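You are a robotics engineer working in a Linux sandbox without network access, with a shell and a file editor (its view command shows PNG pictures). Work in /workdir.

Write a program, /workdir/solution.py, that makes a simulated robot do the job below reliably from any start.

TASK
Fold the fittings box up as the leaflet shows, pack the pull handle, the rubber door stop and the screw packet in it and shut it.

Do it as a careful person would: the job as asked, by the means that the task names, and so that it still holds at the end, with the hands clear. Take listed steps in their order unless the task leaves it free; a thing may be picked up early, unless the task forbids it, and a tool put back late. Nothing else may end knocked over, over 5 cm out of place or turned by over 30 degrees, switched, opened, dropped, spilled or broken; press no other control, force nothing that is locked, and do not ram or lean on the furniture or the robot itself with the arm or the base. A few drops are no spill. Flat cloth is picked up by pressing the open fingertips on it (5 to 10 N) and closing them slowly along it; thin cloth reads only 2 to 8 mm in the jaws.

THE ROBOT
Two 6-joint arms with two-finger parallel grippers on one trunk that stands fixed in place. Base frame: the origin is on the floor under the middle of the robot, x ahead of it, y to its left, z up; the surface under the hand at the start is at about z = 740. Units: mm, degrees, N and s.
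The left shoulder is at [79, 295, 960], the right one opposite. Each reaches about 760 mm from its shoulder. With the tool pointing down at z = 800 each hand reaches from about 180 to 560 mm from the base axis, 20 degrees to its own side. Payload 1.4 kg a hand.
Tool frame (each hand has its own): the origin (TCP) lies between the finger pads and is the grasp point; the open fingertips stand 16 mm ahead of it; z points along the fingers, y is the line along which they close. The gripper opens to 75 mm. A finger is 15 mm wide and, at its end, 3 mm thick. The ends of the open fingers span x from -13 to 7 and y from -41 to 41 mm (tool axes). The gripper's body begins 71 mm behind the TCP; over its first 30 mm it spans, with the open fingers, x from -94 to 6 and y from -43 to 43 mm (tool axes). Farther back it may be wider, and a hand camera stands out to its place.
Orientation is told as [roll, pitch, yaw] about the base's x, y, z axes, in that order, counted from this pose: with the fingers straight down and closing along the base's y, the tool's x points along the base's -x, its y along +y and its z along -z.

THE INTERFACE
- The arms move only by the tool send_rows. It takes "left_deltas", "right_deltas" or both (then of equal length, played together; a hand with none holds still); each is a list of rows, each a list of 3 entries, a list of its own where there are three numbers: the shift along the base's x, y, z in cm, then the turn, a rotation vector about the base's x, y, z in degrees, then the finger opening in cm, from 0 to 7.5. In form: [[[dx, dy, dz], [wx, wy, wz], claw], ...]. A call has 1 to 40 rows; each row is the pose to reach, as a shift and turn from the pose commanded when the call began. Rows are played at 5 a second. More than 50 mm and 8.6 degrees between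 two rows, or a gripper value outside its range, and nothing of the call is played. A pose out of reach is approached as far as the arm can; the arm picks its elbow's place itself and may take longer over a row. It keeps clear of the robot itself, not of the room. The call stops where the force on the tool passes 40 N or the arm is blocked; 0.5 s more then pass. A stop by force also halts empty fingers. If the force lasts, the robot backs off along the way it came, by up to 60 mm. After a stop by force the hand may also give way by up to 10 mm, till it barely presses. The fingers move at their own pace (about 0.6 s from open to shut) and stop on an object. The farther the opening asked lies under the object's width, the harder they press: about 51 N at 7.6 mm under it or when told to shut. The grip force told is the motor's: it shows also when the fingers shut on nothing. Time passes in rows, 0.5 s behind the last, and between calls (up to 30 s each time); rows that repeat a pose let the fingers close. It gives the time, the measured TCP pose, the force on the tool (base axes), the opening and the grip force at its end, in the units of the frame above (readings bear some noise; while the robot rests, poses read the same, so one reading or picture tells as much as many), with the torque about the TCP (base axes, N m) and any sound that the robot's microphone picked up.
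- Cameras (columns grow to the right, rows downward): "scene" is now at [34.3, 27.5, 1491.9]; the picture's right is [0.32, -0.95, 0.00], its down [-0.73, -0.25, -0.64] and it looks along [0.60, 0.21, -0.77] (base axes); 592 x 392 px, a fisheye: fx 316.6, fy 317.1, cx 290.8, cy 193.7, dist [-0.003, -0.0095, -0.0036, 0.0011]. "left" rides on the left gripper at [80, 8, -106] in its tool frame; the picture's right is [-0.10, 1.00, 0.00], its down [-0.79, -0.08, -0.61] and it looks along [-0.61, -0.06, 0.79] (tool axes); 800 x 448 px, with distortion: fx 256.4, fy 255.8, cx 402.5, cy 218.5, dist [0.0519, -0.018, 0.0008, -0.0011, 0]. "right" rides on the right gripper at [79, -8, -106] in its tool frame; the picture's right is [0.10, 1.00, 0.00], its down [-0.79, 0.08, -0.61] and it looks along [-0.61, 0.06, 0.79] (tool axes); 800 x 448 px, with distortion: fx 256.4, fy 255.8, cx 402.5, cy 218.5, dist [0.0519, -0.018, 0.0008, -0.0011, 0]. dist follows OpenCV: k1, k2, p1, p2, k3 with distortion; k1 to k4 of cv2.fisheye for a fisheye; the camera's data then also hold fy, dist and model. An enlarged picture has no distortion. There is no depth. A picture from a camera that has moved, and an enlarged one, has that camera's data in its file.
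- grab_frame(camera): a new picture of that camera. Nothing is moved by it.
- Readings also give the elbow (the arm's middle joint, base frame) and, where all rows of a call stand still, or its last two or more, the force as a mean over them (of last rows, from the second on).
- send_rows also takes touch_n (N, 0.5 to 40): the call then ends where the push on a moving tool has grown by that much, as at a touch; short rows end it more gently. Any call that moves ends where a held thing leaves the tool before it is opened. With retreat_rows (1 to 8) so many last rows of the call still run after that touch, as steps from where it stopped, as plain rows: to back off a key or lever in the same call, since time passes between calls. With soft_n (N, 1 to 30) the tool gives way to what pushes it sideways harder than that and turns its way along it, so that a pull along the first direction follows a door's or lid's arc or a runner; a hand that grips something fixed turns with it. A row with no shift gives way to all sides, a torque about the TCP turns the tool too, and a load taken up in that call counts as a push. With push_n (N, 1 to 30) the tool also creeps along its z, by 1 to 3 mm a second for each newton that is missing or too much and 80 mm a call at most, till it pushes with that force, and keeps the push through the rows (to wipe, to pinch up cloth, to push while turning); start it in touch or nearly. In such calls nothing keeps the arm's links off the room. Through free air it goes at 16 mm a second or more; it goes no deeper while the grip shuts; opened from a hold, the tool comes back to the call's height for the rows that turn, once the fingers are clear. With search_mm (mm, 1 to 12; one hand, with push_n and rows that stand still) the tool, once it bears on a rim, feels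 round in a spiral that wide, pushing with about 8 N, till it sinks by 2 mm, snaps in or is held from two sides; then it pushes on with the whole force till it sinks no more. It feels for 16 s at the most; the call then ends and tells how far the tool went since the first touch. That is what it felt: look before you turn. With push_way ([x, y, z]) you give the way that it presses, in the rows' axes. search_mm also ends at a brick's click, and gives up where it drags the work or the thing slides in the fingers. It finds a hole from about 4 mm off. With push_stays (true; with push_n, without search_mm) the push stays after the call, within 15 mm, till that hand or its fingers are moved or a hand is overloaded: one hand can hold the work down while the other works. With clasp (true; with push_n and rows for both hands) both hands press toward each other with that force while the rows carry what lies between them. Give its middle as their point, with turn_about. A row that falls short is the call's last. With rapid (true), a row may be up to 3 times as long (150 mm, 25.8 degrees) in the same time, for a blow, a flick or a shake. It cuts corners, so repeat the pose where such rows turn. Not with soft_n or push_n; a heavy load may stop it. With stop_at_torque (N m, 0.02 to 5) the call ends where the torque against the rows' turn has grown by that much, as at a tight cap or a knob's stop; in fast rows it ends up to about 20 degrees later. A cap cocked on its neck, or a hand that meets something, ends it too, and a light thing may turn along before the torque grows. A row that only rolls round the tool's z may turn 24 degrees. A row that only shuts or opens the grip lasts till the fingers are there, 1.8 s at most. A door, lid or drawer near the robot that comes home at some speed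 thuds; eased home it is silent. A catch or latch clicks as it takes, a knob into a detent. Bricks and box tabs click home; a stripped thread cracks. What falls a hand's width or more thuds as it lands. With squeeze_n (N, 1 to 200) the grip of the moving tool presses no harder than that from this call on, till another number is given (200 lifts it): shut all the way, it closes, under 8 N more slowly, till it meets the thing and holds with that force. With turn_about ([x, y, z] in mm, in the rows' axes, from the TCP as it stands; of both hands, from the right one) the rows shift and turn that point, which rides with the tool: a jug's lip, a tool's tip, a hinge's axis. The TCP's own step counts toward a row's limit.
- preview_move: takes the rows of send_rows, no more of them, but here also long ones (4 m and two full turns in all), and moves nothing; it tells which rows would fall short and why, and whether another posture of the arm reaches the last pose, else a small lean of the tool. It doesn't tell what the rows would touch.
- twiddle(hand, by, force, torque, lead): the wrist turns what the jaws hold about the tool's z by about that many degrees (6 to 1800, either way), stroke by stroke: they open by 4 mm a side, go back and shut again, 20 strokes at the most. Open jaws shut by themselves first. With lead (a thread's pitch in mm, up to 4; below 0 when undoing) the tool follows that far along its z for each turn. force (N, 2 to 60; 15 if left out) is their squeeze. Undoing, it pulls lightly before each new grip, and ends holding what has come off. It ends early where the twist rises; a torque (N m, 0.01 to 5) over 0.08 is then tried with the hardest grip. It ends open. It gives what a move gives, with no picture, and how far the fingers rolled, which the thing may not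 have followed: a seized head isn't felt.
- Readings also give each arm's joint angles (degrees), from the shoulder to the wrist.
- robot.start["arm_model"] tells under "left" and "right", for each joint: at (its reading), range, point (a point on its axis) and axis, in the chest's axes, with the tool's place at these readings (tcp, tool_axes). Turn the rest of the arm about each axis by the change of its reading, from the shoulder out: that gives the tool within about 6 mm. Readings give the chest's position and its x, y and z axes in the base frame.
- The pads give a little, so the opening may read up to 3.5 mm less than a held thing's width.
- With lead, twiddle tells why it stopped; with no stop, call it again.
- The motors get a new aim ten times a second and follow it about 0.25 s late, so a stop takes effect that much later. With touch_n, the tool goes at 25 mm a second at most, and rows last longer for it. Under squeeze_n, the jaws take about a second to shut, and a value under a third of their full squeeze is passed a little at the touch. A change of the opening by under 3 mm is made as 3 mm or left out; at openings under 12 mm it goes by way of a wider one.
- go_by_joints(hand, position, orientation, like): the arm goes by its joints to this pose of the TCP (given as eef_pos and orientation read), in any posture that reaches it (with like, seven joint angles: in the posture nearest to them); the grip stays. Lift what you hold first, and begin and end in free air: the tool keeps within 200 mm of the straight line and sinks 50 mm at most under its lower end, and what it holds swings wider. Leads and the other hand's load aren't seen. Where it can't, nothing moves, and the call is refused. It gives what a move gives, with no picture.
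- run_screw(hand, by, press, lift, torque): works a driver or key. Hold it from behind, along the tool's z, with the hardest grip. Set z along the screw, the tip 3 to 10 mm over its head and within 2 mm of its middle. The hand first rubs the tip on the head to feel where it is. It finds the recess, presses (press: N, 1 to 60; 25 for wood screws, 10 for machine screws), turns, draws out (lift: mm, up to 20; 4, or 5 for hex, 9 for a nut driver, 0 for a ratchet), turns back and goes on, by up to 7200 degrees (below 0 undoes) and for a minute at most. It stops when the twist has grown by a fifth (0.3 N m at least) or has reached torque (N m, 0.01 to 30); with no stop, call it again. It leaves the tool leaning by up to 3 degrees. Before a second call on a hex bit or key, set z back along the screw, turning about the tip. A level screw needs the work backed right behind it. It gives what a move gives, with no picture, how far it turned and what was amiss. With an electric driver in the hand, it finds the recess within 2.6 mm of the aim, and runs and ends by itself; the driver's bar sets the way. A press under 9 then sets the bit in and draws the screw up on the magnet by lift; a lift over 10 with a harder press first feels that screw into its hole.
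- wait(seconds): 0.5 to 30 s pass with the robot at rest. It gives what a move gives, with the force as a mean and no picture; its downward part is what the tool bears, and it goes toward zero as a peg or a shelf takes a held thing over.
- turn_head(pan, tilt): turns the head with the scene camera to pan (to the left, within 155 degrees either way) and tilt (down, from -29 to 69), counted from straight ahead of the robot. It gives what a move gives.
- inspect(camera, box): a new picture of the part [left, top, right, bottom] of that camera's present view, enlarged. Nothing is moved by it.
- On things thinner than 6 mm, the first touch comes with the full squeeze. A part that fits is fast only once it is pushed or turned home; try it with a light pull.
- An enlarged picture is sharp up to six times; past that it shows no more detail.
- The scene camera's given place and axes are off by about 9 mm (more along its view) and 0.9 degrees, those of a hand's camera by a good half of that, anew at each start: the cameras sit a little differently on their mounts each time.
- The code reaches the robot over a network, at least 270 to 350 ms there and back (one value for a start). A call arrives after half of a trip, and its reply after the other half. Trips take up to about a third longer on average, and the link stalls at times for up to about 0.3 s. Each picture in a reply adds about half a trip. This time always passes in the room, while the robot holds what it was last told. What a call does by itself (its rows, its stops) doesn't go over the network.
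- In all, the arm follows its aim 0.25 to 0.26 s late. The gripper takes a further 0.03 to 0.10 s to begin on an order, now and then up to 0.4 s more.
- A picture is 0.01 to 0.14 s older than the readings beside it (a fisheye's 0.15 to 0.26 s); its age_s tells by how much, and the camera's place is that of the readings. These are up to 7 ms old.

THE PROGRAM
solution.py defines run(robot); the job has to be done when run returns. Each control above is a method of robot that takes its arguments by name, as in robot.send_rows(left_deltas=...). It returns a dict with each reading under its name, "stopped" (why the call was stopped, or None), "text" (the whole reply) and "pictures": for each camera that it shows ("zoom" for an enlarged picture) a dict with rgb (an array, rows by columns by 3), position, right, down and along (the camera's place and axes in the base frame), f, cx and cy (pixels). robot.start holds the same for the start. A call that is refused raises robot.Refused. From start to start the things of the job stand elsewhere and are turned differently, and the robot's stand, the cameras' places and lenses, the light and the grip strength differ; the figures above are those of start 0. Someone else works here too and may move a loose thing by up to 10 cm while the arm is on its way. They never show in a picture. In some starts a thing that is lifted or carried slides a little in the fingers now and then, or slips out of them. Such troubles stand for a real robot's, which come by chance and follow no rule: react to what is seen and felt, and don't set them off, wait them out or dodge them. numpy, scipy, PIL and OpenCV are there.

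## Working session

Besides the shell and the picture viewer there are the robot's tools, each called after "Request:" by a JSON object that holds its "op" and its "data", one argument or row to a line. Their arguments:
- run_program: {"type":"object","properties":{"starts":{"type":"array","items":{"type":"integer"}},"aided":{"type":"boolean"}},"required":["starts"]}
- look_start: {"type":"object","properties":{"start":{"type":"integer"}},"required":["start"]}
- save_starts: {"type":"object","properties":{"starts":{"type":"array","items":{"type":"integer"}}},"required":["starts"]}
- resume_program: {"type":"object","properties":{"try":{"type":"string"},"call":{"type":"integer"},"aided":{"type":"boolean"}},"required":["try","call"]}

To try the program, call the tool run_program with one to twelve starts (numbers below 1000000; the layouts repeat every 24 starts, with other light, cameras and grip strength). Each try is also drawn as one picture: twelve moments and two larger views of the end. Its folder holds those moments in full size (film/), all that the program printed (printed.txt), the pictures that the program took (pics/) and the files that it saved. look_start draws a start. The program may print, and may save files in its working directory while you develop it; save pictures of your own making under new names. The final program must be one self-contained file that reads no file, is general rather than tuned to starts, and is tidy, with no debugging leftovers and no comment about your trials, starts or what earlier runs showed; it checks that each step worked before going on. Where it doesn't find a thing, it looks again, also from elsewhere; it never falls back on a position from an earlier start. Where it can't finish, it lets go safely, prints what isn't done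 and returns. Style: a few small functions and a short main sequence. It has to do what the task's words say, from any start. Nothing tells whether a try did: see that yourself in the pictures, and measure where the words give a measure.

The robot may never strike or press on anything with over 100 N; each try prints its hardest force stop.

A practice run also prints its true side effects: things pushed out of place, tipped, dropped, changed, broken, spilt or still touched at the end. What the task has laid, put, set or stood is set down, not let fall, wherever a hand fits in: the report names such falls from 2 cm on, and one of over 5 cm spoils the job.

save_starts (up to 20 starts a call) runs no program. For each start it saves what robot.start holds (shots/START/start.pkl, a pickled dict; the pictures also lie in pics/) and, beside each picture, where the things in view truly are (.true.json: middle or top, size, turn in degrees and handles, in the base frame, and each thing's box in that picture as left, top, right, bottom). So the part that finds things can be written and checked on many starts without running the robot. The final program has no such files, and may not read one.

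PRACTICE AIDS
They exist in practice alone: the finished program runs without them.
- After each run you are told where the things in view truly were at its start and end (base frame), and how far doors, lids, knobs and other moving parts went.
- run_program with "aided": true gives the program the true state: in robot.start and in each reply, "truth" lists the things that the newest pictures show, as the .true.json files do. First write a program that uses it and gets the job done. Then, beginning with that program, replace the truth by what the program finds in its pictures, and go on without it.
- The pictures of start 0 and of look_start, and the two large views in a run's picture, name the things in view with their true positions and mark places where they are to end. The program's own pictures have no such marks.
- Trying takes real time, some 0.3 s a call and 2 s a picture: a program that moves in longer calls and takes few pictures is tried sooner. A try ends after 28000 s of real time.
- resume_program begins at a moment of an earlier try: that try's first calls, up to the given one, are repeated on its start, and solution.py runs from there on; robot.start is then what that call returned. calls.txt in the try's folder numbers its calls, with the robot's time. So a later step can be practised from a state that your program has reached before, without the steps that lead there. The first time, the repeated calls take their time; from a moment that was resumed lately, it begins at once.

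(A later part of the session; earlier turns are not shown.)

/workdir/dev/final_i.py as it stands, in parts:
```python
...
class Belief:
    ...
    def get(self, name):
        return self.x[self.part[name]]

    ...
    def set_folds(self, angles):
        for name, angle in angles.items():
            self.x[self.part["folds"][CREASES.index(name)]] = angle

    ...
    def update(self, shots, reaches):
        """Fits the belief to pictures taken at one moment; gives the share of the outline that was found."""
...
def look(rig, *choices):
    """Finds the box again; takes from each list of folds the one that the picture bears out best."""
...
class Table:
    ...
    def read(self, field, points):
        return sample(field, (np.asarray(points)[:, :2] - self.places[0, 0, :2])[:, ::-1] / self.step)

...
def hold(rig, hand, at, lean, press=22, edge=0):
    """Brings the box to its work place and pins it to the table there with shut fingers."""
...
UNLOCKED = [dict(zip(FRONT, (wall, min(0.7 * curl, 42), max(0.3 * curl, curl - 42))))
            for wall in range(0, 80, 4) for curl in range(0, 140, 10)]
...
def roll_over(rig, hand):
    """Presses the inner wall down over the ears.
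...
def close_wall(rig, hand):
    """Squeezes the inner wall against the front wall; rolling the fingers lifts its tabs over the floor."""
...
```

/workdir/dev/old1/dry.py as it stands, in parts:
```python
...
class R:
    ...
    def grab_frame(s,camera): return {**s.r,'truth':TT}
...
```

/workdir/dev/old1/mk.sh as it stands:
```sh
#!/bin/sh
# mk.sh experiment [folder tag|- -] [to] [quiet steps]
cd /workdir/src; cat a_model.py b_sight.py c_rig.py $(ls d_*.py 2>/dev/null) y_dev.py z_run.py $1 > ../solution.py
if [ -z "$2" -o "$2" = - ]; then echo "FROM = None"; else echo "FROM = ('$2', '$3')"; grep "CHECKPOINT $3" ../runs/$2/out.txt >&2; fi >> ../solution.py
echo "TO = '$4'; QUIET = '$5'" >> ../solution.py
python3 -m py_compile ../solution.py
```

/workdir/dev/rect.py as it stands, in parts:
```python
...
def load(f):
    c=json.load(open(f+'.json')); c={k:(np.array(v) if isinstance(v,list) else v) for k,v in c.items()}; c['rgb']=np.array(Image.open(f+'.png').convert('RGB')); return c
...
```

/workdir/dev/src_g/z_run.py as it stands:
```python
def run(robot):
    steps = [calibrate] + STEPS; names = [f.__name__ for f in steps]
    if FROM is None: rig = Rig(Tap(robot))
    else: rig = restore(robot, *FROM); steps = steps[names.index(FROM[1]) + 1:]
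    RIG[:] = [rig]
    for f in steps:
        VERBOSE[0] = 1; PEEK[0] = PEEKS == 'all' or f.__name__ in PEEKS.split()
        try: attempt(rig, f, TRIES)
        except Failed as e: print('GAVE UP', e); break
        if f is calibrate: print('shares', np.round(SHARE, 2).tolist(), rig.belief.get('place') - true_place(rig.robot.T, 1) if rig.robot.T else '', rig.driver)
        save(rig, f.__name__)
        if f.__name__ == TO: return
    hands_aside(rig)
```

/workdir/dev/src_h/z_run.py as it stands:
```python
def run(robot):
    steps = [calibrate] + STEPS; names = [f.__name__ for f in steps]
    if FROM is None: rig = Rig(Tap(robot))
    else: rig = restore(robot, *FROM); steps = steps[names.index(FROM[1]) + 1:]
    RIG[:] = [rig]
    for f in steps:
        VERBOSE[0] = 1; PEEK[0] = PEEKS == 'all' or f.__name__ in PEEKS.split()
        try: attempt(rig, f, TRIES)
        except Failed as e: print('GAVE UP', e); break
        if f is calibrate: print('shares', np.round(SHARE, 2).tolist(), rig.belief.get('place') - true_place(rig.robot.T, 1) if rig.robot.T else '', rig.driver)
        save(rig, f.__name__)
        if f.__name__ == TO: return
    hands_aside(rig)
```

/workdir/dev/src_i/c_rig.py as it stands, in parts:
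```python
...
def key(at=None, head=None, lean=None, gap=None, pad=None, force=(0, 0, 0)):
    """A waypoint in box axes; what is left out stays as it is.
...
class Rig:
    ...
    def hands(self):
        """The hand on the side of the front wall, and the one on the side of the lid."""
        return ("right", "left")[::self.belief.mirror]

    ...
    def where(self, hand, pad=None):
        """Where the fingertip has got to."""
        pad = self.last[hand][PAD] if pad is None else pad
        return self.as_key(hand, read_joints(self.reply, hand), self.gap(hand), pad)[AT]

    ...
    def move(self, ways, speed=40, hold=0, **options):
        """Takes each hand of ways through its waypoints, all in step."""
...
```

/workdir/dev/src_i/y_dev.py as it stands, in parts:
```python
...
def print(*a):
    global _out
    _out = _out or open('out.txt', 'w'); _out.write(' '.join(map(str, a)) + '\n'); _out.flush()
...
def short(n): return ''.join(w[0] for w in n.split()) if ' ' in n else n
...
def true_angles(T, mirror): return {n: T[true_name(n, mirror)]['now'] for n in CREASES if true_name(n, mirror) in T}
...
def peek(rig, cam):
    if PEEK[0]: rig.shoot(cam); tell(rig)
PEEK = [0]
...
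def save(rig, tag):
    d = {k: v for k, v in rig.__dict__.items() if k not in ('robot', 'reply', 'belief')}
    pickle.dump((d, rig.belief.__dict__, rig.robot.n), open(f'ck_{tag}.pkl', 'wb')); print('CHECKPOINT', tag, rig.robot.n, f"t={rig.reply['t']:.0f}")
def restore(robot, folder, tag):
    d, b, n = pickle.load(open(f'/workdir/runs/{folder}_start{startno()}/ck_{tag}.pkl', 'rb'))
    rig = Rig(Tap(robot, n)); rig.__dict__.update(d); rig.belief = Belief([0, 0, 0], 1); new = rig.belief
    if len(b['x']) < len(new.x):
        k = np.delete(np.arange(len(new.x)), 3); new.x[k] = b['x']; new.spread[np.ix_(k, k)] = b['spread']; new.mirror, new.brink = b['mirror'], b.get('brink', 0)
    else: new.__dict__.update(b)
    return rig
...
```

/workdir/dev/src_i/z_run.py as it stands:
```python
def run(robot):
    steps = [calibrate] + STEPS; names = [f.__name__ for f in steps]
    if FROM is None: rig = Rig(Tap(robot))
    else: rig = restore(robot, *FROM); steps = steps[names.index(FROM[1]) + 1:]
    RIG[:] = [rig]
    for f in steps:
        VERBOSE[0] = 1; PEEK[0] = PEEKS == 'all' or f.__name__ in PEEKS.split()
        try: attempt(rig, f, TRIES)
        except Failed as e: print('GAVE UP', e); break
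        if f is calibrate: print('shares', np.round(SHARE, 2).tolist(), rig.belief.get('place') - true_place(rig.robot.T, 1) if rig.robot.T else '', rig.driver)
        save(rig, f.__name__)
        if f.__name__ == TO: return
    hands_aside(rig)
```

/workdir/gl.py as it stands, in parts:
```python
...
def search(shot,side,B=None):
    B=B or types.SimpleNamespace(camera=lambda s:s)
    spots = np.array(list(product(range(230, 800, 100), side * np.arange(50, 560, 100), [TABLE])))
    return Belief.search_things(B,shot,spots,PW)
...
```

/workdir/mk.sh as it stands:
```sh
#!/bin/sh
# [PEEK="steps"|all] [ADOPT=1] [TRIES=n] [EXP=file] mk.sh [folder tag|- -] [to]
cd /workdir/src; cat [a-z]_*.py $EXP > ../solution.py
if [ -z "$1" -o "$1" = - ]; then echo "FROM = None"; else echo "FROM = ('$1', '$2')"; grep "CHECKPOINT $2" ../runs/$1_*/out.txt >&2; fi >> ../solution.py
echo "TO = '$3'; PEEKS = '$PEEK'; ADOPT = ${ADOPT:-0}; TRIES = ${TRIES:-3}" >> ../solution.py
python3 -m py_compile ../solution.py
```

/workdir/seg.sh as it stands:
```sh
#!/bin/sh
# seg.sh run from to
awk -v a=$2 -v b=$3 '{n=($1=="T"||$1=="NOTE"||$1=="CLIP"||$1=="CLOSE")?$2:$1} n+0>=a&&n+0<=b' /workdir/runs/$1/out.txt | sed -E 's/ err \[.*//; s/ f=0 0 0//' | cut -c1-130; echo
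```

```bash
cd /workdir; grep CHECK runs/134_start346/out.txt; ./seg.sh 134_start346 128 190; echo ======; sed -E 's/ f=0 0 0//' runs/135_start346/out.txt | cut -c1-150
```

```text
CHECKPOINT calibrate 25 t=52
CHECKPOINT clear_table 30 t=52
CHECKPOINT fold_sides 82 t=210
CHECKPOINT fold_back_ears 112 t=295
CHECKPOINT fold_front_ears 136 t=363
CHECKPOINT fold_front 186 t=485
128 l at=65 -63 28 o=270 5 36 d=-3 0 0 f=0 1 0 F=-3 1 1 g=72
129 l at=92 -127 81 o=270 5 36 d=2 0 1 F=0 -1 3 g=72
130 l at=110 -128 24 o=270 0 25 d=-3 1 0 F=0 0 -2 g=60
131 l at=99 -52 24 o=270 0 25 d=2 -3 1 F=4 2 -1 g=60
132 l at=88 -52 24 o=270 0 25 d=5 -1 2 F=-6 0 1 g=31
133 l at=99 -80 79 o=270 0 25 d=2 -1 2 F=0 -1 1 g=50
134 l at=0 -205 115 o=270 0 0 d=-2 0 -1 F=-4 -1 0 g=50
   T 135 fs=72 y=96 | saw fs=72 ffe=74 fit 0.94
136 r at=0 335 115 o=180 0 0 d=2 1 1 F=-1 1 2 g=0
137 r at=-15 55 13 o=180 0 -45 d=-5 0 -2 F=1 -2 -2 g=0
138 r at=-15 55 3 o=180 0 -45 d=-3 3 -5 f=0 0 -22 F=5 -2 -26 g=0
   T 139  | saw  fit 0.95
140 l at=-25 -121 13 o=180 0 2 d=-3 1 1 F=1 1 -1 g=65
141 l at=-25 -121 3 o=180 0 2 d=-1 2 -6 f=0 4 -23 F=1 1 -21 g=57
142 l at=-25 -125 3 o=180 0 -24 d=-1 -3 -4 f=0 2 -18 F=4 6 -16 g=47
143 l at=-25 -125 3 o=180 0 -38 d=-1 -5 -4 f=0 1 -15 F=2 6 -15 g=43
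144 l at=-25 -121 48 o=180 0 0 d=-2 -1 0 F=-4 -2 1 g=65
145 l at=-20 -188 2 o=177 11 35 d=-3 0 0 F=-1 0 -2 g=70
146 l at=-20 -67 88 o=180 10 0 d=-2 -2 2 f=0 1 -1 F=4 5 -1 g=71
   T 147 front=82 top=8 inner=23 ffe=87 ns=72 nfe=87 
148 l at=-20 -163 110 o=180 10 0 d=1 -1 1 F=0 -1 2 g=70
149 l at=0 -205 115 o=180 0 0 d=1 0 0 F=5 0 1 g=70
   T 150 front=41 top=1 inner=14 ffe=75 nfe=75 | saw front=36(41) top=14(1) inner=6(14) fit 0.94
151 l at=-18 -158 93 o=177 11 34 d=-2 0 0 F=0 -1 -2 g=43
152 l at=-18 -115 28 o=177 11 34 d=-3 0 0 F=1 1 -2 g=43
153 l at=-18 -115 28 o=177 11 34 d=1 0 0 F=3 0 -1 g=10
   T 155 top=9 inner=7 
156 l at=-18 -119 28 o=184 11 -41 d=2 4 6 F=3 2 -5 g=3
   T 157 top=77 inner=14 
158 l at=-18 -110 35 o=180 10 -5 d=2 -4 0 F=-3 -1 0 g=3
159 l at=-18 -103 112 o=180 10 -5 d=2 1 2 F=0 0 3 g=36
160 l at=0 -205 115 o=180 0 0 d=1 0 1 F=5 0 1 g=36
   T 161 top=40 inner=10 x=410 | saw front=48(41) top=28(40) inner=12 fit 0.95
162 l at=-10 -132 66 o=180 0 0 d=-3 1 1 F=0 0 -2 g=62
163 l at=-10 -57 41 o=180 0 0 d=3 13 11 f=0 -2 -8 F=-1 -4 -14 g=62
   T 164 front=69 top=81 inner=32 fs=91 ffe=103 ns=91 nfe=105 
165 l at=-10 -43 69 o=180 0 36 d=0 -1 -3 f=0 4 -1 F=-1 3 -2 g=45
   T 166 front=84 top=54 inner=18 fs=81 ffe=89 ns=81 nfe=90 
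167 l at=-10 -49 31 o=180 0 0 d=2 2 -6 f=0 -1 -9 F=3 1 -6 g=39
   T 168 front=91 top=98 inner=34 fs=90 ffe=92 ns=90 nfe=92 
169 l at=-10 -56 22 o=180 0 0 d=1 -1 -4 f=0 -5 -4 F=0 -5 -5 g=40
   T 170 inner=54 ffe=90 nfe=90 
171 l at=-10 -76 22 o=180 0 0 d=2 1 0 f=0 -6 -2 F=0 -1 2 g=16
   T 172 front=89 top=83 inner=83 
173 l at=-10 -73 17 o=180 0 0 d=0 -3 1 F=7 3 -1 g=8
   T 174 top=77 inner=103 ns=89 y=99 yaw=3 
NOTE 175 ['heard: click, click']
175 l at=-10 -74 21 o=180 0 -14 d=0 -4 -3 f=0 -3 -8 F=0 5 -8 g=13
   T 176 front=90 top=82 inner=99 
177 l at=-10 -74 21 o=180 0 -14 d=-1 -3 -6 f=0 0 -8 F=0 1 1 g=22
   T 178  
179 l at=-10 -74 21 o=180 0 0 d=-1 -1 0 F=-4 -3 2 g=36
180 l at=0 -205 115 o=180 0 0 d=2 1 1 F=-1 -2 3 g=36
   T 181  | saw front=90 top=80 inner=100 ns=90 fs=90 nfe=90 ffe=90 fit 1.00
182 l at=0 -60 63 o=92 0 48 d=-2 1 0 F=1 1 -2 g=60
183 l at=0 -60 52 o=92 0 48 d=-5 -2 -5 f=0 0 -27 F=0 -1 -29 g=59
   T 184 top=89 inner=90 
185 l at=0 -205 115 o=92 0 0 d=1 0 1 F=0 1 2 g=60
186 r at=0 335 115 o=181 0 0 d=1 1 1 F=3 0 1 g=0

======
{'left': array([-0.4, -1.2,  0.4,  0.3,  1.7, -0.5]), 'right': array([-1.3, -0.7,  0.4, -0.3, -3.5, -2.2])}
DRIVER 26 inspect [484, 520, 899, -90, 0]
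   T 26 top=38 nfe=77 x=409 y=93 yaw=2 | saw  fit 1.00 err [-9.2 -0.  -0.2]
   T 27  | saw front=52 top=42(38) inner=68 fit 0.99 err [-9.3  0.5 -0.2]
28 r at=-15 55 13 o=180 0 -45 d=8 4 1 F=-1 -1 -2 g=0
29 r at=-15 55 3 o=180 0 -45 d=4 7 -4 f=0 0 -22 F=1 -2 -24 g=0
   T 30 front=52 inner=66 fs=75 ffe=79 fbe=88 ns=77 nbe=89 | saw  fit 0.99 err [-9.2  1.  -0.2]
31 l at=-10 -90 57 o=180 0 0 d=7 1 3 F=0 0 -2 g=62
32 l at=-10 -57 41 o=180 0 0 d=7 2 10 f=0 -2 -8 F=4 1 -12 g=62
   T 33 front=81 fs=82 ffe=123 ns=82 nfe=119 
34 l at=-10 -43 69 o=180 0 36 d=7 -1 -4 f=0 4 -1 F=0 3 -2 g=46
   T 35 front=84 top=32 inner=59 fs=77 ffe=104 ns=79 nfe=93 
36 l at=-10 -49 31 o=180 0 0 d=9 10 17 f=0 -1 -9 F=4 1 -16 g=40
   T 37 front=92 top=29 inner=64 fs=81 ffe=115 ns=81 nfe=103 
38 l at=-10 -43 69 o=180 0 36 d=7 -2 -6 f=0 4 -1 F=0 2 -1 g=44
   T 39 front=84 top=32 fs=79 ffe=101 nfe=88 
40 l at=-10 -49 31 o=180 0 0 d=10 9 15 f=0 -1 -9 F=3 1 -15 g=40
   T 41 front=91 top=29 inner=69 fs=83 ffe=110 nfe=97 
42 l at=-10 -43 69 o=180 0 36 d=8 -2 -7 f=0 4 -1 F=1 3 -1 g=44
   T 43 front=84 top=33 inner=64 fs=80 ffe=92 nfe=88 
44 l at=-10 -49 31 o=180 0 0 d=10 4 8 f=0 -1 -9 F=4 1 -11 g=41
   T 45 front=90 top=25 inner=91 fs=84 ffe=96 nfe=92 
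46 l at=-10 -43 69 o=180 0 36 d=8 -1 -7 f=0 4 -1 F=-1 3 1 g=44
   T 47 front=84 top=36 inner=66 fs=81 ffe=88 nfe=88 
48 l at=-10 -49 31 o=180 0 0 d=10 3 4 f=0 -1 -9 F=4 1 -11 g=41
   T 49 front=88 top=30 inner=92 ns=82 
50 l at=-10 -56 22 o=180 0 0 d=9 4 8 f=0 -5 -4 F=-2 -6 -10 g=42
   T 51 top=34 inner=98 fs=84 
52 l at=-10 -76 22 o=180 0 0 d=9 1 5 f=0 -6 -2 F=1 -5 -5 g=18
   T 53 top=45 inner=115 fs=86 ns=86 y=95 
54 l at=-10 -73 17 o=180 0 0 d=10 -2 9 F=6 4 -4 g=8
   T 55 front=90 top=60 inner=120 ffe=90 nfe=90 
56 l at=0 -73 21 o=180 0 -14 d=0 -5 5 f=0 -3 -8 F=5 2 -11 g=12
   T 57 top=64 inner=116 fs=88 ns=88 
58 l at=0 -73 21 o=180 0 -14 d=2 -3 -6 f=0 0 -8 F=3 3 -5 g=20
   T 59 top=60 inner=113 
60 l at=0 -73 21 o=180 0 0 d=6 4 4 F=-3 -3 0 g=36
61 l at=0 -205 115 o=180 0 0 d=12 -3 2 F=-5 -1 1 g=36
   T 62 front=52 top=37 inner=67 fs=77 ns=78 nfe=78 | saw front=52 top=42(37) inner=68 ns=70(78) fs=72(77) nfe=78 ffe=74 fit 1.00 err [-8.6  0.9  0.1]
FAILED 62 the front wall's tabs are not in their slots 
63 r at=0 335 115 o=180 0 0 d=9 6 2 F=-1 1 2 g=0
GAVE UP the front wall's tabs are not in their slots
```

```bash
cd /workdir; head -3 runs/135_start346/calls.txt; tail -2 runs/135_start346/calls.txt; sed -n '/    def move/,/    def grasp/p' src/c_rig.py; sed -n '/^PANELS/,/^}/p' src/a_model.py; cat > dev/exp_f.py <<'E'
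def run(robot):
    rig = restore(robot, '134', 'calibrate'); RIG[:] = [rig]; rig.robot.n = 162
    d, b, n = pickle.load(open('/workdir/runs/134_start346/ck_fold_front_ears.pkl', 'rb'))
    rig.belief.__dict__.update(b); rig.work_x, rig.free_to = d['work_x'], d['free_to']
    d, _, n = pickle.load(open('/workdir/runs/134_start346/ck_clear_table.pkl', 'rb'))
    for k in ('command', 'aim', 'ways', 'last'): setattr(rig, k, d[k])
    rig.belief.x[rig.belief.part['place']] = (399, 87, 1)
    rig.belief.set_folds({'front': 52, 'top': 37, 'inner': 68})
    look(rig); look(rig, UNLOCKED); save(rig, 'a')
    hand, back = rig.hands()
    hold(rig, back, (-15, 55), -45); save(rig, 'b')
    roll_over(rig, hand); close_wall(rig, hand); PEEK[0] = 1; peek(rig, hand); save(rig, 'c')
    u, v, _ = rig.where(hand)
    for roll, sq in ((-14, 24), (-22, 24), (-30, 24), (-30, 60), (-38, 60)):
        rig.move({hand: [key((u, v + 2, 21), lean=(0, roll), force=(0, -3, -8))]}, 12, hold=3, squeeze_n=sq)
        peek(rig, hand)
    rig.move({hand: [key(gap=22, force=-8 * Z)]}, 12, hold=2); peek(rig, hand)
    rig.move({hand: [key(), key(gap=36, lean=(0, 0))]}, 12); peek(rig, hand)
E
EXP=../dev/exp_f.py ./mk.sh
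```

```text
1 3.8 s send_rows
2 5.3 s turn_head
3 5.6 s grab_frame
199 537.4 s inspect
200 544.0 s send_rows
    def move(self, ways, speed=40, hold=0, **options):
        """Takes each hand of ways through its waypoints, all in step."""
        count, tracks = max(map(len, ways.values())), []
        for hand, keys in ways.items():
            pad = self.last[hand][PAD] if np.isnan(keys[0][PAD]) else keys[0][PAD]
            track = [self.as_key(hand, self.aim[hand], self.last[hand][GAP], pad)]
            for waypoint in keys + keys[-1:] * (count - len(keys)):
                track.append(np.where(np.isnan(waypoint), track[-1], waypoint))
            tracks.append(track)
            self.aim[hand] = read_joints(self.reply, hand)
        rows = []
        for row in pace(np.swapaxes(tracks, 0, 1), speed):
            rows.append({})
            for hand, values in zip(ways, row):
                q, press = self.motor_aim(hand, values)
                self.ways[hand] = np.clip(self.ways[hand] + (q - self.aim[hand]) / 0.1, -1, 1)
                self.aim[hand], self.last[hand] = q, values
                load = weight_torques(hand, q)
                drag = (FRICTION + 0.14 * abs(load)) * self.ways[hand] - 0.033 * load
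                rows[-1][hand] = np.r_[allowed(hand, q + press + drag), values[GAP]]
        self.play(rows + rows[-1:] * hold, options)
        for hand in self.adrift & set(ways) - set(self.pinning()):
            if self.last[hand][AT][2] > 44:
                self.settle(hand)

    def delta(self, hand, start, row):
        (p0, frame0), (p1, frame1) = tool_pose(hand, start), tool_pose(hand, row)
        return [list((p1 - p0) / 10), list(turn_of(frame1 @ frame0.T)), float(np.clip(row[6] / 10, 0, 7.5))]

    def play(self, rows, options):
        fine = [{hand: np.r_[self.command[hand], row[6]] for hand, row in rows[0].items()}]
        for row in rows:
            before = fine[-1]
            steps = [self.delta(hand, before[hand], row[hand]) for hand in row]
            count = 1 + int(max(max(np.linalg.norm(s[0]) / 4.7, np.linalg.norm(s[1]) / 8.2) for s in steps))
            fine += [{hand: before[hand] + (row[hand] - before[hand]) * (k + 1) / count for hand in row}
                     for k in range(count)]
        batch = fine[1:41]
        deltas = {hand + "_deltas": [self.delta(hand, self.command[hand], row[hand]) for row in batch] for hand in batch[0]}
        self.reply = self.robot.send_rows(**deltas, **options)
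        self.clicked |= "click" in self.reply["text"]
        cut = re.search(r"(stopped in|out of reach.*?) row (\d+)(.*)", self.reply["text"])
        played = int(cut[2]) if cut else len(batch)
        self.command.update({hand: row[:6] for hand, row in fine[played].items()})
        rest = self.after_cut(cut[3], fine[played], fine[played + 1:]) if cut else fine[played + 1:]
        if rest:
            self.play(rest, {})

    def after_cut(self, why, moved, rest):
        """Takes in that a call ended early; gives the rows to go on with, in which a pinning hand presses again."""
        self.adrift.update(SIDE)
        if not re.search(r"held thing left|short by [0-2]\.\d mm", why):
            rest = []
            for hand in moved:
                self.aim[hand], self.last[hand][FORCE] = read_joints(self.reply, hand), 0
                self.command[hand] = self.aim[hand]
        if "now the measured" in why:
            pins = {hand: np.r_[self.command[hand], self.last[hand][GAP]] for hand in self.pinning()}
            self.command = {hand: read_joints(self.reply, hand) for hand in SIDE}
            rest = [{**pins, **row} for row in rest or [{}] if pins or row]
        return rest

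    def settle(self, hand):
        """After a call that was cut short, makes the robot's commanded pose the one that is reckoned with here."""
        tcp, frame = tool_pose(hand, self.command[hand])
        angles = Rotation.from_matrix(frame @ DOWN).as_euler("xyz", degrees=True)
        try:
            self.reply = self.robot.go_by_joints(hand=hand, position=tcp.tolist(), orientation=angles.tolist())
            self.adrift.discard(hand)
        except self.robot.Refused:
            pass

    def grasp(self, hand, squeeze):
PANELS = {
    "base": (None, (0, 76.5), -Y, whole((101.5, -76.5), (101.5, 76.5))),
    "front": ("base", (0, -76.5), -Y, whole((103, -125.7), (103, -76.5))),
    "top": ("front", (0, -125.7), -Y, whole((99, -132.6), (99, -125.7))),
    "inner": ("top", (0, -132.6), -Y,
              whole((38, -178), (39, -181), (71, -181), (72, -178), (96.5, -178), (99, -132.6))),
    "back": (None, (0, 76.5), Y, whole((103, 76.5), (103, 125.6))),
    "lid": ("back", (0, 125.6), Y, whole((97.5, 125.6), (97.5, 268.5))),
    "flap": ("lid", (0, 268.5), Y, whole((92, 268.5), (81, 310))),
}
```

Request:
{"op": "resume_program", "data": {
  "try": "133_start346",
  "call": 162,
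  "aided": true
}}

```text
start 346: the program ran to its end; ended at 541 s after 33 calls; force stops 0; side effects: fit box is still touched; fit box inner is still touched; picture: runs/136_start346/film.png
truly, at the start (base frame, mm): fittings box middle [383.0, -77.0, 741.0], turned -162.0 degrees; pull handle middle [435.0, 369.0, 750.0], turned -20.0 degrees; fittings box inside top [384.0, -78.0, 743.0], turned -162.0 degrees; rubber door stop middle [229.0, 414.0, 750.0], turned 108.0 degrees; screw packet middle [755.0, -298.0, 750.0], turned 87.0 degrees; fittings box inner wall middle [336.0, 73.0, 741.0], turned to -0.0 degrees (shut 90.0, open 0.0); fittings box right side middle [263.0, -115.0, 741.0], turned to 0.0 degrees (shut 90.0, open 0.0); fittings box wall top middle [344.0, 46.0, 741.0], turned to -0.0 degrees (shut 90.0, open 0.0); fittings box right back ear middle [294.0, -211.0, 741.0], turned to 0.0 degrees (shut 90.0, open 0.0); fittings box front wall middle [352.0, 20.0, 741.0], turned to -0.0 degrees (shut 90.0, open 0.0); fittings box back wall middle [414.0, -173.0, 741.0], turned to -0.0 degrees (shut 90.0, open 0.0); fittings box left front ear middle [472.0, 59.0, 741.0], turned to -0.0 degrees (shut 90.0, open 0.0); fittings box right front ear middle [232.0, -17.0, 741.0], turned to -0.0 degrees (shut 90.0, open 0.0); fittings box right lid wing middle [334.0, -303.0, 741.0], turned to 0.0 degrees (shut 90.0, open 0.0); fittings box lid middle [443.0, -265.0, 741.0], turned to 0.0 degrees (shut 90.0, open 0.0); fittings box left side middle [503.0, -38.0, 741.0], turned to 0.0 degrees (shut 90.0, open 0.0)
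truly, at the end (base frame, mm): fittings box middle [410.0, 96.0, 741.0], turned -178.0 degrees; pull handle middle [435.0, 369.0, 750.0], turned -20.0 degrees; fittings box inside top [410.0, 94.0, 743.0], turned -178.0 degrees; screw packet middle [755.0, -298.0, 750.0], turned 87.0 degrees; fittings box inner wall middle [408.0, 154.0, 777.0], turned to 88.9 degrees (shut 90.0, open 0.0); fittings box wall top middle [407.0, 173.0, 793.0], turned to 51.3 degrees (shut 90.0, open 0.0); fittings box front wall middle [407.0, 174.0, 766.0], turned to 86.6 degrees (shut 90.0, open 0.0); fittings box back wall middle [414.0, -5.0, 742.0], turned to 0.1 degrees (shut 90.0, open 0.0); fittings box left front ear middle [481.0, 172.0, 767.0], turned to 89.2 degrees (shut 90.0, open 0.0); fittings box right back ear middle [337.0, 19.0, 767.0], turned to 88.7 degrees (shut 90.0, open 0.0); fittings box left back ear middle [488.0, 24.0, 767.0], turned to 87.5 degrees (shut 90.0, open 0.0); fittings box right front ear middle [334.0, 167.0, 767.0], turned to 89.2 degrees (shut 90.0, open 0.0); fittings box left side middle [513.0, 99.0, 766.0], turned to 87.1 degrees (shut 90.0, open 0.0); fittings box right side middle [307.0, 92.0, 766.0], turned to 87.1 degrees (shut 90.0, open 0.0); fittings box lid middle [417.0, -101.0, 742.0], turned to -0.1 degrees (shut 90.0, open 0.0); fittings box right lid wing middle [301.0, -109.0, 742.0], turned to 0.0 degrees (shut 90.0, open 0.0)
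truly, parts that move: fittings box inner wall turns from 90 (shut) to 0 (open) degrees: -0 at the start, -0 to 119.4 on the way, 88.9 at the end; fittings box right side turns from 90 (shut) to 0 (open) degrees: 0 at the start, 0 to 88.3 on the way, 87.1 at the end; fittings box wall top turns from 90 (shut) to 0 (open) degrees: -0 at the start, -0 to 68.6 on the way, 51.3 at the end; fittings box right back ear turns from 90 (shut) to 0 (open) degrees: 0 at the start, 0 to 88.7 on the way, 88.7 at the end; fittings box front wall turns from 90 (shut) to 0 (open) degrees: -0 at the start, -0 to 92.2 on the way, 86.6 at the end; fittings box back wall turns from 90 (shut) to 0 (open) degrees: -0 at the start, -0 to 1.1 on the way, 0.1 at the end; fittings box left front ear turns from 90 (shut) to 0 (open) degrees: -0 at the start, -0 to 122 on the way, 89.2 at the end; fittings box right front ear turns from 90 (shut) to 0 (open) degrees: -0 at the start, -0 to 118.3 on the way, 89.2 at the end
```

```bash
cd /workdir; sed -E 's/ f=0 0 0//' runs/136_start346/out.txt | cut -c1-150 | tail -26; tail -2 runs/136_start346/calls.txt
```

```text
176 l at=-10 -43 69 o=180 0 36 d=7 -1 -7 f=0 4 -1 F=-1 3 0 g=44
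177 l at=-10 -49 31 o=180 0 0 d=9 3 5 f=0 -1 -9 F=4 1 -10 g=41
178 l at=-10 -56 22 o=180 0 0 d=9 5 10 f=0 -5 -4 F=0 -7 -10 g=42
179 l at=-10 -76 22 o=180 0 0 d=9 2 8 f=0 -6 -2 F=1 -3 -7 g=20
180 l at=-10 -73 17 o=180 0 0 d=10 -2 13 F=6 3 -6 g=8
   T 181 front=90 top=60 inner=119 fs=88 ffe=90 ns=88 nfe=90 y=96 
CHECKPOINT c 181 t=519
182 l at=-0 -73 21 o=180 0 -14 d=0 -5 9 f=0 -3 -8 F=5 2 -12 g=12
   T 183 top=65 inner=115 
184 l at=-0 -73 21 o=180 0 -22 d=0 -5 8 f=0 -3 -8 F=5 3 -10 g=14
   T 185 top=68 inner=112 
CLOSE 186 21 11 3 run
186 l at=-0 -73 21 o=180 0 -30 d=0 -6 8 f=0 -3 -8 F=7 5 -12 g=17
   T 187  
CLOSE 188 21 11 3 run
188 l at=-0 -73 21 o=180 0 -30 d=0 -5 8 f=0 -3 -8 F=6 5 -12 g=17
   T 189  
CLOSE 190 -9 11 3 run
190 l at=-0 -73 21 o=180 0 -38 d=0 -5 9 f=0 -3 -8 F=6 7 -13 g=19
   T 191  
CLOSE 192 -9 11 3 run
192 l at=-0 -73 21 o=180 0 -38 d=3 -6 6 f=0 0 -8 F=4 6 -9 g=24
   T 193 top=64 inner=116 
CLOSE 194 -9 11 3 run
194 l at=-0 -73 21 o=180 0 0 d=6 4 5 F=-4 -3 0 g=36
   T 195 front=87 top=51 inner=89 
194 540.6 s send_rows
195 540.9 s grab_frame
```

```bash
cd /workdir; cat > dev/exp_t.py <<'E'
def run(robot):
    T = {}
    for cam in ('scene', 'left'):
        T.update({t['name']: t for t in robot.grab_frame(camera=cam)['truth']})
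    print({short(n): round(a) for n, a in true_angles(T, -1).items()}, T.get('fittings box', {}).get('centre'), robot.start['left_eef_pos'], robot.start['left_orientation'], robot.start['left_force'], robot.start['left_finger_gap'])
E
EXP=../dev/exp_t.py ./mk.sh; cat > fs.py <<'E'
import glob,re
for f in sorted(glob.glob('runs/*/out.txt'),key=lambda f:int(f.split('/')[1].split('_')[0])):
    if int(f.split('/')[1].split('_')[0])<113: continue
    L=open(f).read().split('\n'); S={}; out=None
    for i,l in enumerate(L):
        if l.startswith('   T'):
            S.update({a:int(b) for a,b in re.findall(r'(\w+)=(-?\d+)',l.split('|')[0])})
            if out is not None and len(out)==1 and 'saw' in l: out+= [[S.get(k) for k in('front','top','inner','ns','fs','nfe','ffe')],re.sub(r'\(.*?\)| fit.*|[a-z]+=','',l.split('saw')[1])]
        if re.search(r'at=-18 -119 28',l): out=[re.search('d=\S+ \S+ \S+',l)[0]]
        if out and 'at=-10 -57 41' in l and len(out)==3: out+=[re.search('d=\S+ \S+ \S+',l)[0],0]
        if out and len(out)==5 and 'at=-10 -49 31' in l: out[4]+=1
        if out and len(out)==5 and ('CHECKPOINT' in l or 'FAILED' in l): print(f.split('/')[1],*out,l[:6]); out=None
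E
python3 fs.py
```

```text
115_start303 d=0 2 4 [42, 40, 11, 74, 72, 76, 76]  48 28 12 d=1 3 6 1 CHECKP
115_start294 d=-1 4 5 [41, 40, 12, 72, 72, 75, 74]  48 28 12 d=-1 5 16 1 CHECKP
115_start302 d=0 3 7 [42, 40, 10, 74, 70, 75, 75]  48 28 12 d=-1 8 8 1 FAILED
115_start314 d=-1 4 6 [41, 39, 10, 73, 72, 75, 74]  48 28 12 d=0 5 6 1 CHECKP
121_start311 d=-1 2 5 [41, 40, 10, 71, 68, 76, 77]  48 28 12 d=-1 12 14 2 CHECKP
121_start304 d=-2 4 3 [38, 42, 12, 75, 71, 77, 76]  40 35 15 d=0 5 7 4 FAILED
121_start307 d=-1 1 7 [39, 41, 12, 69, 75, 75, 74]  40 35 15 d=4 8 9 1 CHECKP
121_start317 d=-3 1 5 [42, 40, 10, 67, 73, 75, 75]  44 35 15 d=1 18 8 2 CHECKP
121_start308 d=1 2 5 [40, 40, 11, 71, 72, 75, 76]  40 35 15 d=-1 11 13 1 CHECKP
121_start309 d=-3 1 5 [42, 41, 10, 69, 71, 77, 76]  44 35 15 d=2 11 11 2 CHECKP
121_start306 d=-3 4 6 [40, 38, 11, 74, 73, 76, 75]  40 35 15 d=2 5 6 1 CHECKP
121_start310 d=-1 3 4 [39, 43, 10, 72, 70, 76, 74]  40 35 15 d=2 18 14 7 FAILED
121_start315 d=-2 1 4 [41, 41, 10, 69, 72, 75, 75]  48 28 12 d=-11 -12 -18 1 FAILED
121_start316 d=1 2 5 [40, 40, 10, 75, 73, 76, 74]  40 35 15 d=-1 2 7 2 FAILED
121_start305 d=1 3 5 [41, 42, 10, 70, 73, 75, 75]  44 35 15 d=3 14 14 1 CHECKP
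121_start313 d=1 4 4 [41, 43, 10, 71, 74, 74, 78]  44 35 15 d=1 7 6 4 FAILED
126_start310 d=-1 4 5 [38, 46, 10, 72, 70, 76, 74]  44 35 15 d=3 15 14 7 FAILED
127_start310 d=-1 3 4 [38, 44, 10, 72, 70, 76, 74]  40 35 15 d=1 15 15 0 CHECKP
128_start310 d=-1 4 4 [39, 44, 11, 72, 70, 76, 74]  48 28 12 d=2 16 15 1 CHECKP
129_start327 d=-2 3 5 [39, 40, 10, 71, 71, 75, 77]  40 35 15 d=1 7 10 1 CHECKP
129_start299 d=1 2 5 [42, 42, 10, 72, 68, 76, 75]  44 35 15 d=0 8 12 1 CHECKP
129_start304 d=0 4 3 [39, 43, 11, 76, 73, 76, 76]  48 28 12 d=1 2 8 1 CHECKP
129_start325 d=4 5 7 [39, 40, 10, 72, 68, 76, 75]  44 28 12 d=3 16 13 1 CHECKP
129_start313 d=1 4 5 [40, 43, 10, 72, 70, 75, 74]  44 35 15 d=1 18 9 1 CHECKP
129_start316 d=-2 3 6 [40, 39, 11, 74, 74, 77, 74]  40 35 15 d=0 6 5 1 CHECKP
129_start315 d=-1 2 5 [40, 40, 9, 67, 71, 76, 75]  48 28 12 d=2 22 11 1 CHECKP
129_start326 d=0 1 6 [42, 40, 10, 72, 74, 75, 77]  48 28 12 d=-2 5 5 1 CHECKP
129_start324 d=0 4 5 [41, 42, 10, 73, 67, 76, 75]  44 35 15 d=2 20 8 1 CHECKP
129_start328 d=-1 6 6 [40, 38, 11, 76, 73, 76, 74]  40 35 15 d=-1 4 7 1 CHECKP
129_start302 d=0 2 7 [42, 39, 10, 72, 72, 74, 76]  48 28 12 d=-1 6 6 1 CHECKP
129_start309 d=1 1 5 [42, 41, 10, 69, 70, 76, 76]  44 35 15 d=1 10 8 1 CHECKP
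131_start333 d=-2 1 4 [40, 40, 10, 70, 75, 75, 76]  40 35 15 d=0 5 6 1 CHECKP
131_start337 d=0 4 6 [41, 41, 10, 71, 72, 75, 76]  44 35 15 d=-1 9 13 1 CHECKP
131_start331 d=2 2 7 [42, 39, 11, 68, 74, 75, 75]  48 28 12 d=1 11 14 1 CHECKP
134_start346 d=2 4 6 [41, 40, 10, 72, 72, 75, 75]  48 28 12 d=3 13 11 1 CHECKP/workdir/fs.py:9: SyntaxWarning: invalid escape sequence '\S'
  if re.search(r'at=-18 -119 28',l): out=[re.search('d=\S+ \S+ \S+',l)[0]]
/workdir/fs.py:10: SyntaxWarning: invalid escape sequence '\S'
  if out and 'at=-10 -57 41' in l and len(out)==3: out+=[re.search('d=\S+ \S+ \S+',l)[0],0]
```

Request:
{"op": "resume_program", "data": {
  "try": "133_start346",
  "call": 142,
  "aided": true
}}

```text
start 346: the program ran to its end; ended at 388 s after 2 calls; force stops 0; side effects: fit box is still touched; picture: runs/137_start346/film.png
truly, at the start (base frame, mm): fittings box middle [383.0, -77.0, 741.0], turned -162.0 degrees; pull handle middle [435.0, 369.0, 750.0], turned -20.0 degrees; fittings box inside top [384.0, -78.0, 743.0], turned -162.0 degrees; rubber door stop middle [229.0, 414.0, 750.0], turned 108.0 degrees; screw packet middle [755.0, -298.0, 750.0], turned 87.0 degrees; fittings box inner wall middle [336.0, 73.0, 741.0], turned to -0.0 degrees (shut 90.0, open 0.0); fittings box right side middle [263.0, -115.0, 741.0], turned to 0.0 degrees (shut 90.0, open 0.0); fittings box wall top middle [344.0, 46.0, 741.0], turned to -0.0 degrees (shut 90.0, open 0.0); fittings box right back ear middle [294.0, -211.0, 741.0], turned to 0.0 degrees (shut 90.0, open 0.0); fittings box front wall middle [352.0, 20.0, 741.0], turned to -0.0 degrees (shut 90.0, open 0.0); fittings box back wall middle [414.0, -173.0, 741.0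], turned to -0.0 degrees (shut 90.0, open 0.0); fittings box left front ear middle [472.0, 59.0, 741.0], turned to -0.0 degrees (shut 90.0, open 0.0); fittings box right front ear middle [232.0, -17.0, 741.0], turned to -0.0 degrees (shut 90.0, open 0.0); fittings box right lid wing middle [334.0, -303.0, 741.0], turned to 0.0 degrees (shut 90.0, open 0.0); fittings box lid middle [443.0, -265.0, 741.0], turned to 0.0 degrees (shut 90.0, open 0.0); fittings box left side middle [503.0, -38.0, 741.0], turned to 0.0 degrees (shut 90.0, open 0.0)
truly, at the end (base frame, mm): fittings box middle [408.0, 93.0, 741.0], turned -178.0 degrees; pull handle middle [435.0, 369.0, 750.0], turned -20.0 degrees; fittings box inside top [408.0, 91.0, 743.0], turned -178.0 degrees; rubber door stop middle [229.0, 414.0, 750.0], turned 108.0 degrees; screw packet middle [755.0, -298.0, 750.0], turned 87.0 degrees; fittings box back wall middle [411.0, -8.0, 741.0], turned to 0.0 degrees (shut 90.0, open 0.0); fittings box right back ear middle [326.0, 16.0, 774.0], turned to 88.8 degrees (shut 90.0, open 0.0); fittings box left back ear middle [496.0, 22.0, 775.0], turned to 87.6 degrees (shut 90.0, open 0.0); fittings box inner wall middle [404.0, 209.0, 804.0], turned to 10.1 degrees (shut 90.0, open 0.0); fittings box right side middle [298.0, 89.0, 765.0], turned to 70.3 degrees (shut 90.0, open 0.0); fittings box wall top middle [404.0, 208.0, 777.0], turned to 38.5 degrees (shut 90.0, open 0.0); fittings box lid middle [414.0, -104.0, 741.0], turned to -0.0 degrees (shut 90.0, open 0.0); fittings box left side middle [519.0, 97.0, 764.0], turned to 66.4 degrees (shut 90.0, open 0.0); fittings box front wall middle [404.0, 188.0, 757.0], turned to 40.3 degrees (shut 90.0, open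 0.0); fittings box right front ear middle [322.0, 171.0, 774.0], turned to 75.7 degrees (shut 90.0, open 0.0); fittings box right lid wing middle [299.0, -111.0, 742.0], turned to 0.0 degrees (shut 90.0, open 0.0)
truly, parts that move: fittings box inner wall turns from 90 (shut) to 0 (open) degrees: -0 at the start, -0 to 33.2 on the way, 10.1 at the end; fittings box right side turns from 90 (shut) to 0 (open) degrees: 0 at the start, 0 to 137.8 on the way, 70.3 at the end; fittings box wall top turns from 90 (shut) to 0 (open) degrees: -0 at the start, -0 to 75.1 on the way, 38.5 at the end; fittings box right back ear turns from 90 (shut) to 0 (open) degrees: 0 at the start, -5.8 to 163.7 on the way, 88.8 at the end; fittings box front wall turns from 90 (shut) to 0 (open) degrees: -0 at the start, -0.1 to 82 on the way, 40.3 at the end; fittings box back wall turns from 90 (shut) to 0 (open) degrees: -0 at the start, -0 to -0 on the way, 0 at the end; fittings box left front ear turns from 90 (shut) to 0 (open) degrees: -0 at the start, -0.6 to 139.9 on the way, 75.3 at the end; fittings box right front ear turns from 90 (shut) to 0 (open) degrees: -0 at the start, -5.8 to 137.7 on the way, 75.7 at the end
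```

Request:
{"op": "resume_program", "data": {
  "try": "133_start346",
  "call": 144,
  "aided": true
}}

```text
start 346: the program ran to its end; ended at 394 s after 2 calls; force stops 0; side effects: fit box is still touched; fit box inner is still touched; picture: runs/138_start346/film.png
truly, at the start (base frame, mm): fittings box middle [383.0, -77.0, 741.0], turned -162.0 degrees; pull handle middle [435.0, 369.0, 750.0], turned -20.0 degrees; fittings box inside top [384.0, -78.0, 743.0], turned -162.0 degrees; rubber door stop middle [229.0, 414.0, 750.0], turned 108.0 degrees; screw packet middle [755.0, -298.0, 750.0], turned 87.0 degrees; fittings box inner wall middle [336.0, 73.0, 741.0], turned to -0.0 degrees (shut 90.0, open 0.0); fittings box right side middle [263.0, -115.0, 741.0], turned to 0.0 degrees (shut 90.0, open 0.0); fittings box wall top middle [344.0, 46.0, 741.0], turned to -0.0 degrees (shut 90.0, open 0.0); fittings box right back ear middle [294.0, -211.0, 741.0], turned to 0.0 degrees (shut 90.0, open 0.0); fittings box front wall middle [352.0, 20.0, 741.0], turned to -0.0 degrees (shut 90.0, open 0.0); fittings box back wall middle [414.0, -173.0, 741.0], turned to -0.0 degrees (shut 90.0, open 0.0); fittings box left front ear middle [472.0, 59.0, 741.0], turned to -0.0 degrees (shut 90.0, open 0.0); fittings box right front ear middle [232.0, -17.0, 741.0], turned to -0.0 degrees (shut 90.0, open 0.0); fittings box right lid wing middle [334.0, -303.0, 741.0], turned to 0.0 degrees (shut 90.0, open 0.0); fittings box lid middle [443.0, -265.0, 741.0], turned to 0.0 degrees (shut 90.0, open 0.0); fittings box left side middle [503.0, -38.0, 741.0], turned to 0.0 degrees (shut 90.0, open 0.0)
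truly, at the end (base frame, mm): fittings box middle [408.0, 93.0, 741.0], turned -178.0 degrees; pull handle middle [435.0, 369.0, 750.0], turned -20.0 degrees; fittings box inside top [408.0, 91.0, 743.0], turned -178.0 degrees; rubber door stop middle [229.0, 414.0, 750.0], turned 108.0 degrees; screw packet middle [755.0, -298.0, 750.0], turned 87.0 degrees; fittings box wall top middle [405.0, 172.0, 792.0], turned to 61.7 degrees (shut 90.0, open 0.0); fittings box inner wall middle [406.0, 145.0, 797.0], turned to 27.5 degrees (shut 90.0, open 0.0); fittings box back wall middle [411.0, -8.0, 741.0], turned to 0.0 degrees (shut 90.0, open 0.0); fittings box front wall middle [405.0, 172.0, 766.0], turned to 84.0 degrees (shut 90.0, open 0.0); fittings box right back ear middle [331.0, 17.0, 771.0], turned to 88.8 degrees (shut 90.0, open 0.0); fittings box right front ear middle [325.0, 151.0, 771.0], turned to 116.0 degrees (shut 90.0, open 0.0); fittings box left back ear middle [491.0, 21.0, 772.0], turned to 87.6 degrees (shut 90.0, open 0.0); fittings box left front ear middle [489.0, 154.0, 771.0], turned to 121.3 degrees (shut 90.0, open 0.0); fittings box right side middle [301.0, 89.0, 766.0], turned to 78.4 degrees (shut 90.0, open 0.0); fittings box lid middle [414.0, -104.0, 741.0], turned to -0.0 degrees (shut 90.0, open 0.0); fittings box left side middle [515.0, 97.0, 766.0], turned to 76.6 degrees (shut 90.0, open 0.0)
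truly, parts that move: fittings box inner wall turns from 90 (shut) to 0 (open) degrees: -0 at the start, -0 to 27.5 on the way, 27.5 at the end; fittings box right side turns from 90 (shut) to 0 (open) degrees: 0 at the start, 0 to 78.4 on the way, 78.4 at the end; fittings box wall top turns from 90 (shut) to 0 (open) degrees: -0 at the start, -0 to 61.7 on the way, 61.7 at the end; fittings box right back ear turns from 90 (shut) to 0 (open) degrees: 0 at the start, 0 to 88.8 on the way, 88.8 at the end; fittings box front wall turns from 90 (shut) to 0 (open) degrees: -0 at the start, -0 to 84 on the way, 84 at the end; fittings box back wall turns from 90 (shut) to 0 (open) degrees: -0 at the start, -0 to -0 on the way, 0 at the end; fittings box left front ear turns from 90 (shut) to 0 (open) degrees: -0 at the start, -0 to 121.3 on the way, 121.3 at the end; fittings box right front ear turns from 90 (shut) to 0 (open) degrees: -0 at the start, -0 to 116 on the way, 116 at the end
```

```bash
cd /workdir; cat runs/137_start346/out.txt runs/138_start346/out.txt
```

```text
{'front': 40, 'top': 38, 'inner': 10, 'back': 0, 'lid': 0, 'fs': 66, 'fbe': 88, 'ns': 70, 'nfe': 76, 'nbe': 89, 'nw': 0} [408.0, 93.0, 741.0] [406.9, 295.7, 873.2] [-0.3, -2.2, 0.1] [-4.2, -0.9, -1.5] 35.8
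{'front': 84, 'top': 62, 'inner': 28, 'back': 0, 'lid': 0, 'fs': 76, 'ffe': 121, 'fbe': 88, 'ns': 78, 'nfe': 116, 'nbe': 89} [408.0, 93.0, 741.0] [400.0, 164.4, 810.7] [-4.7, -1.9, 0.9] [0.1, -4.8, 15.0] 62.2
```

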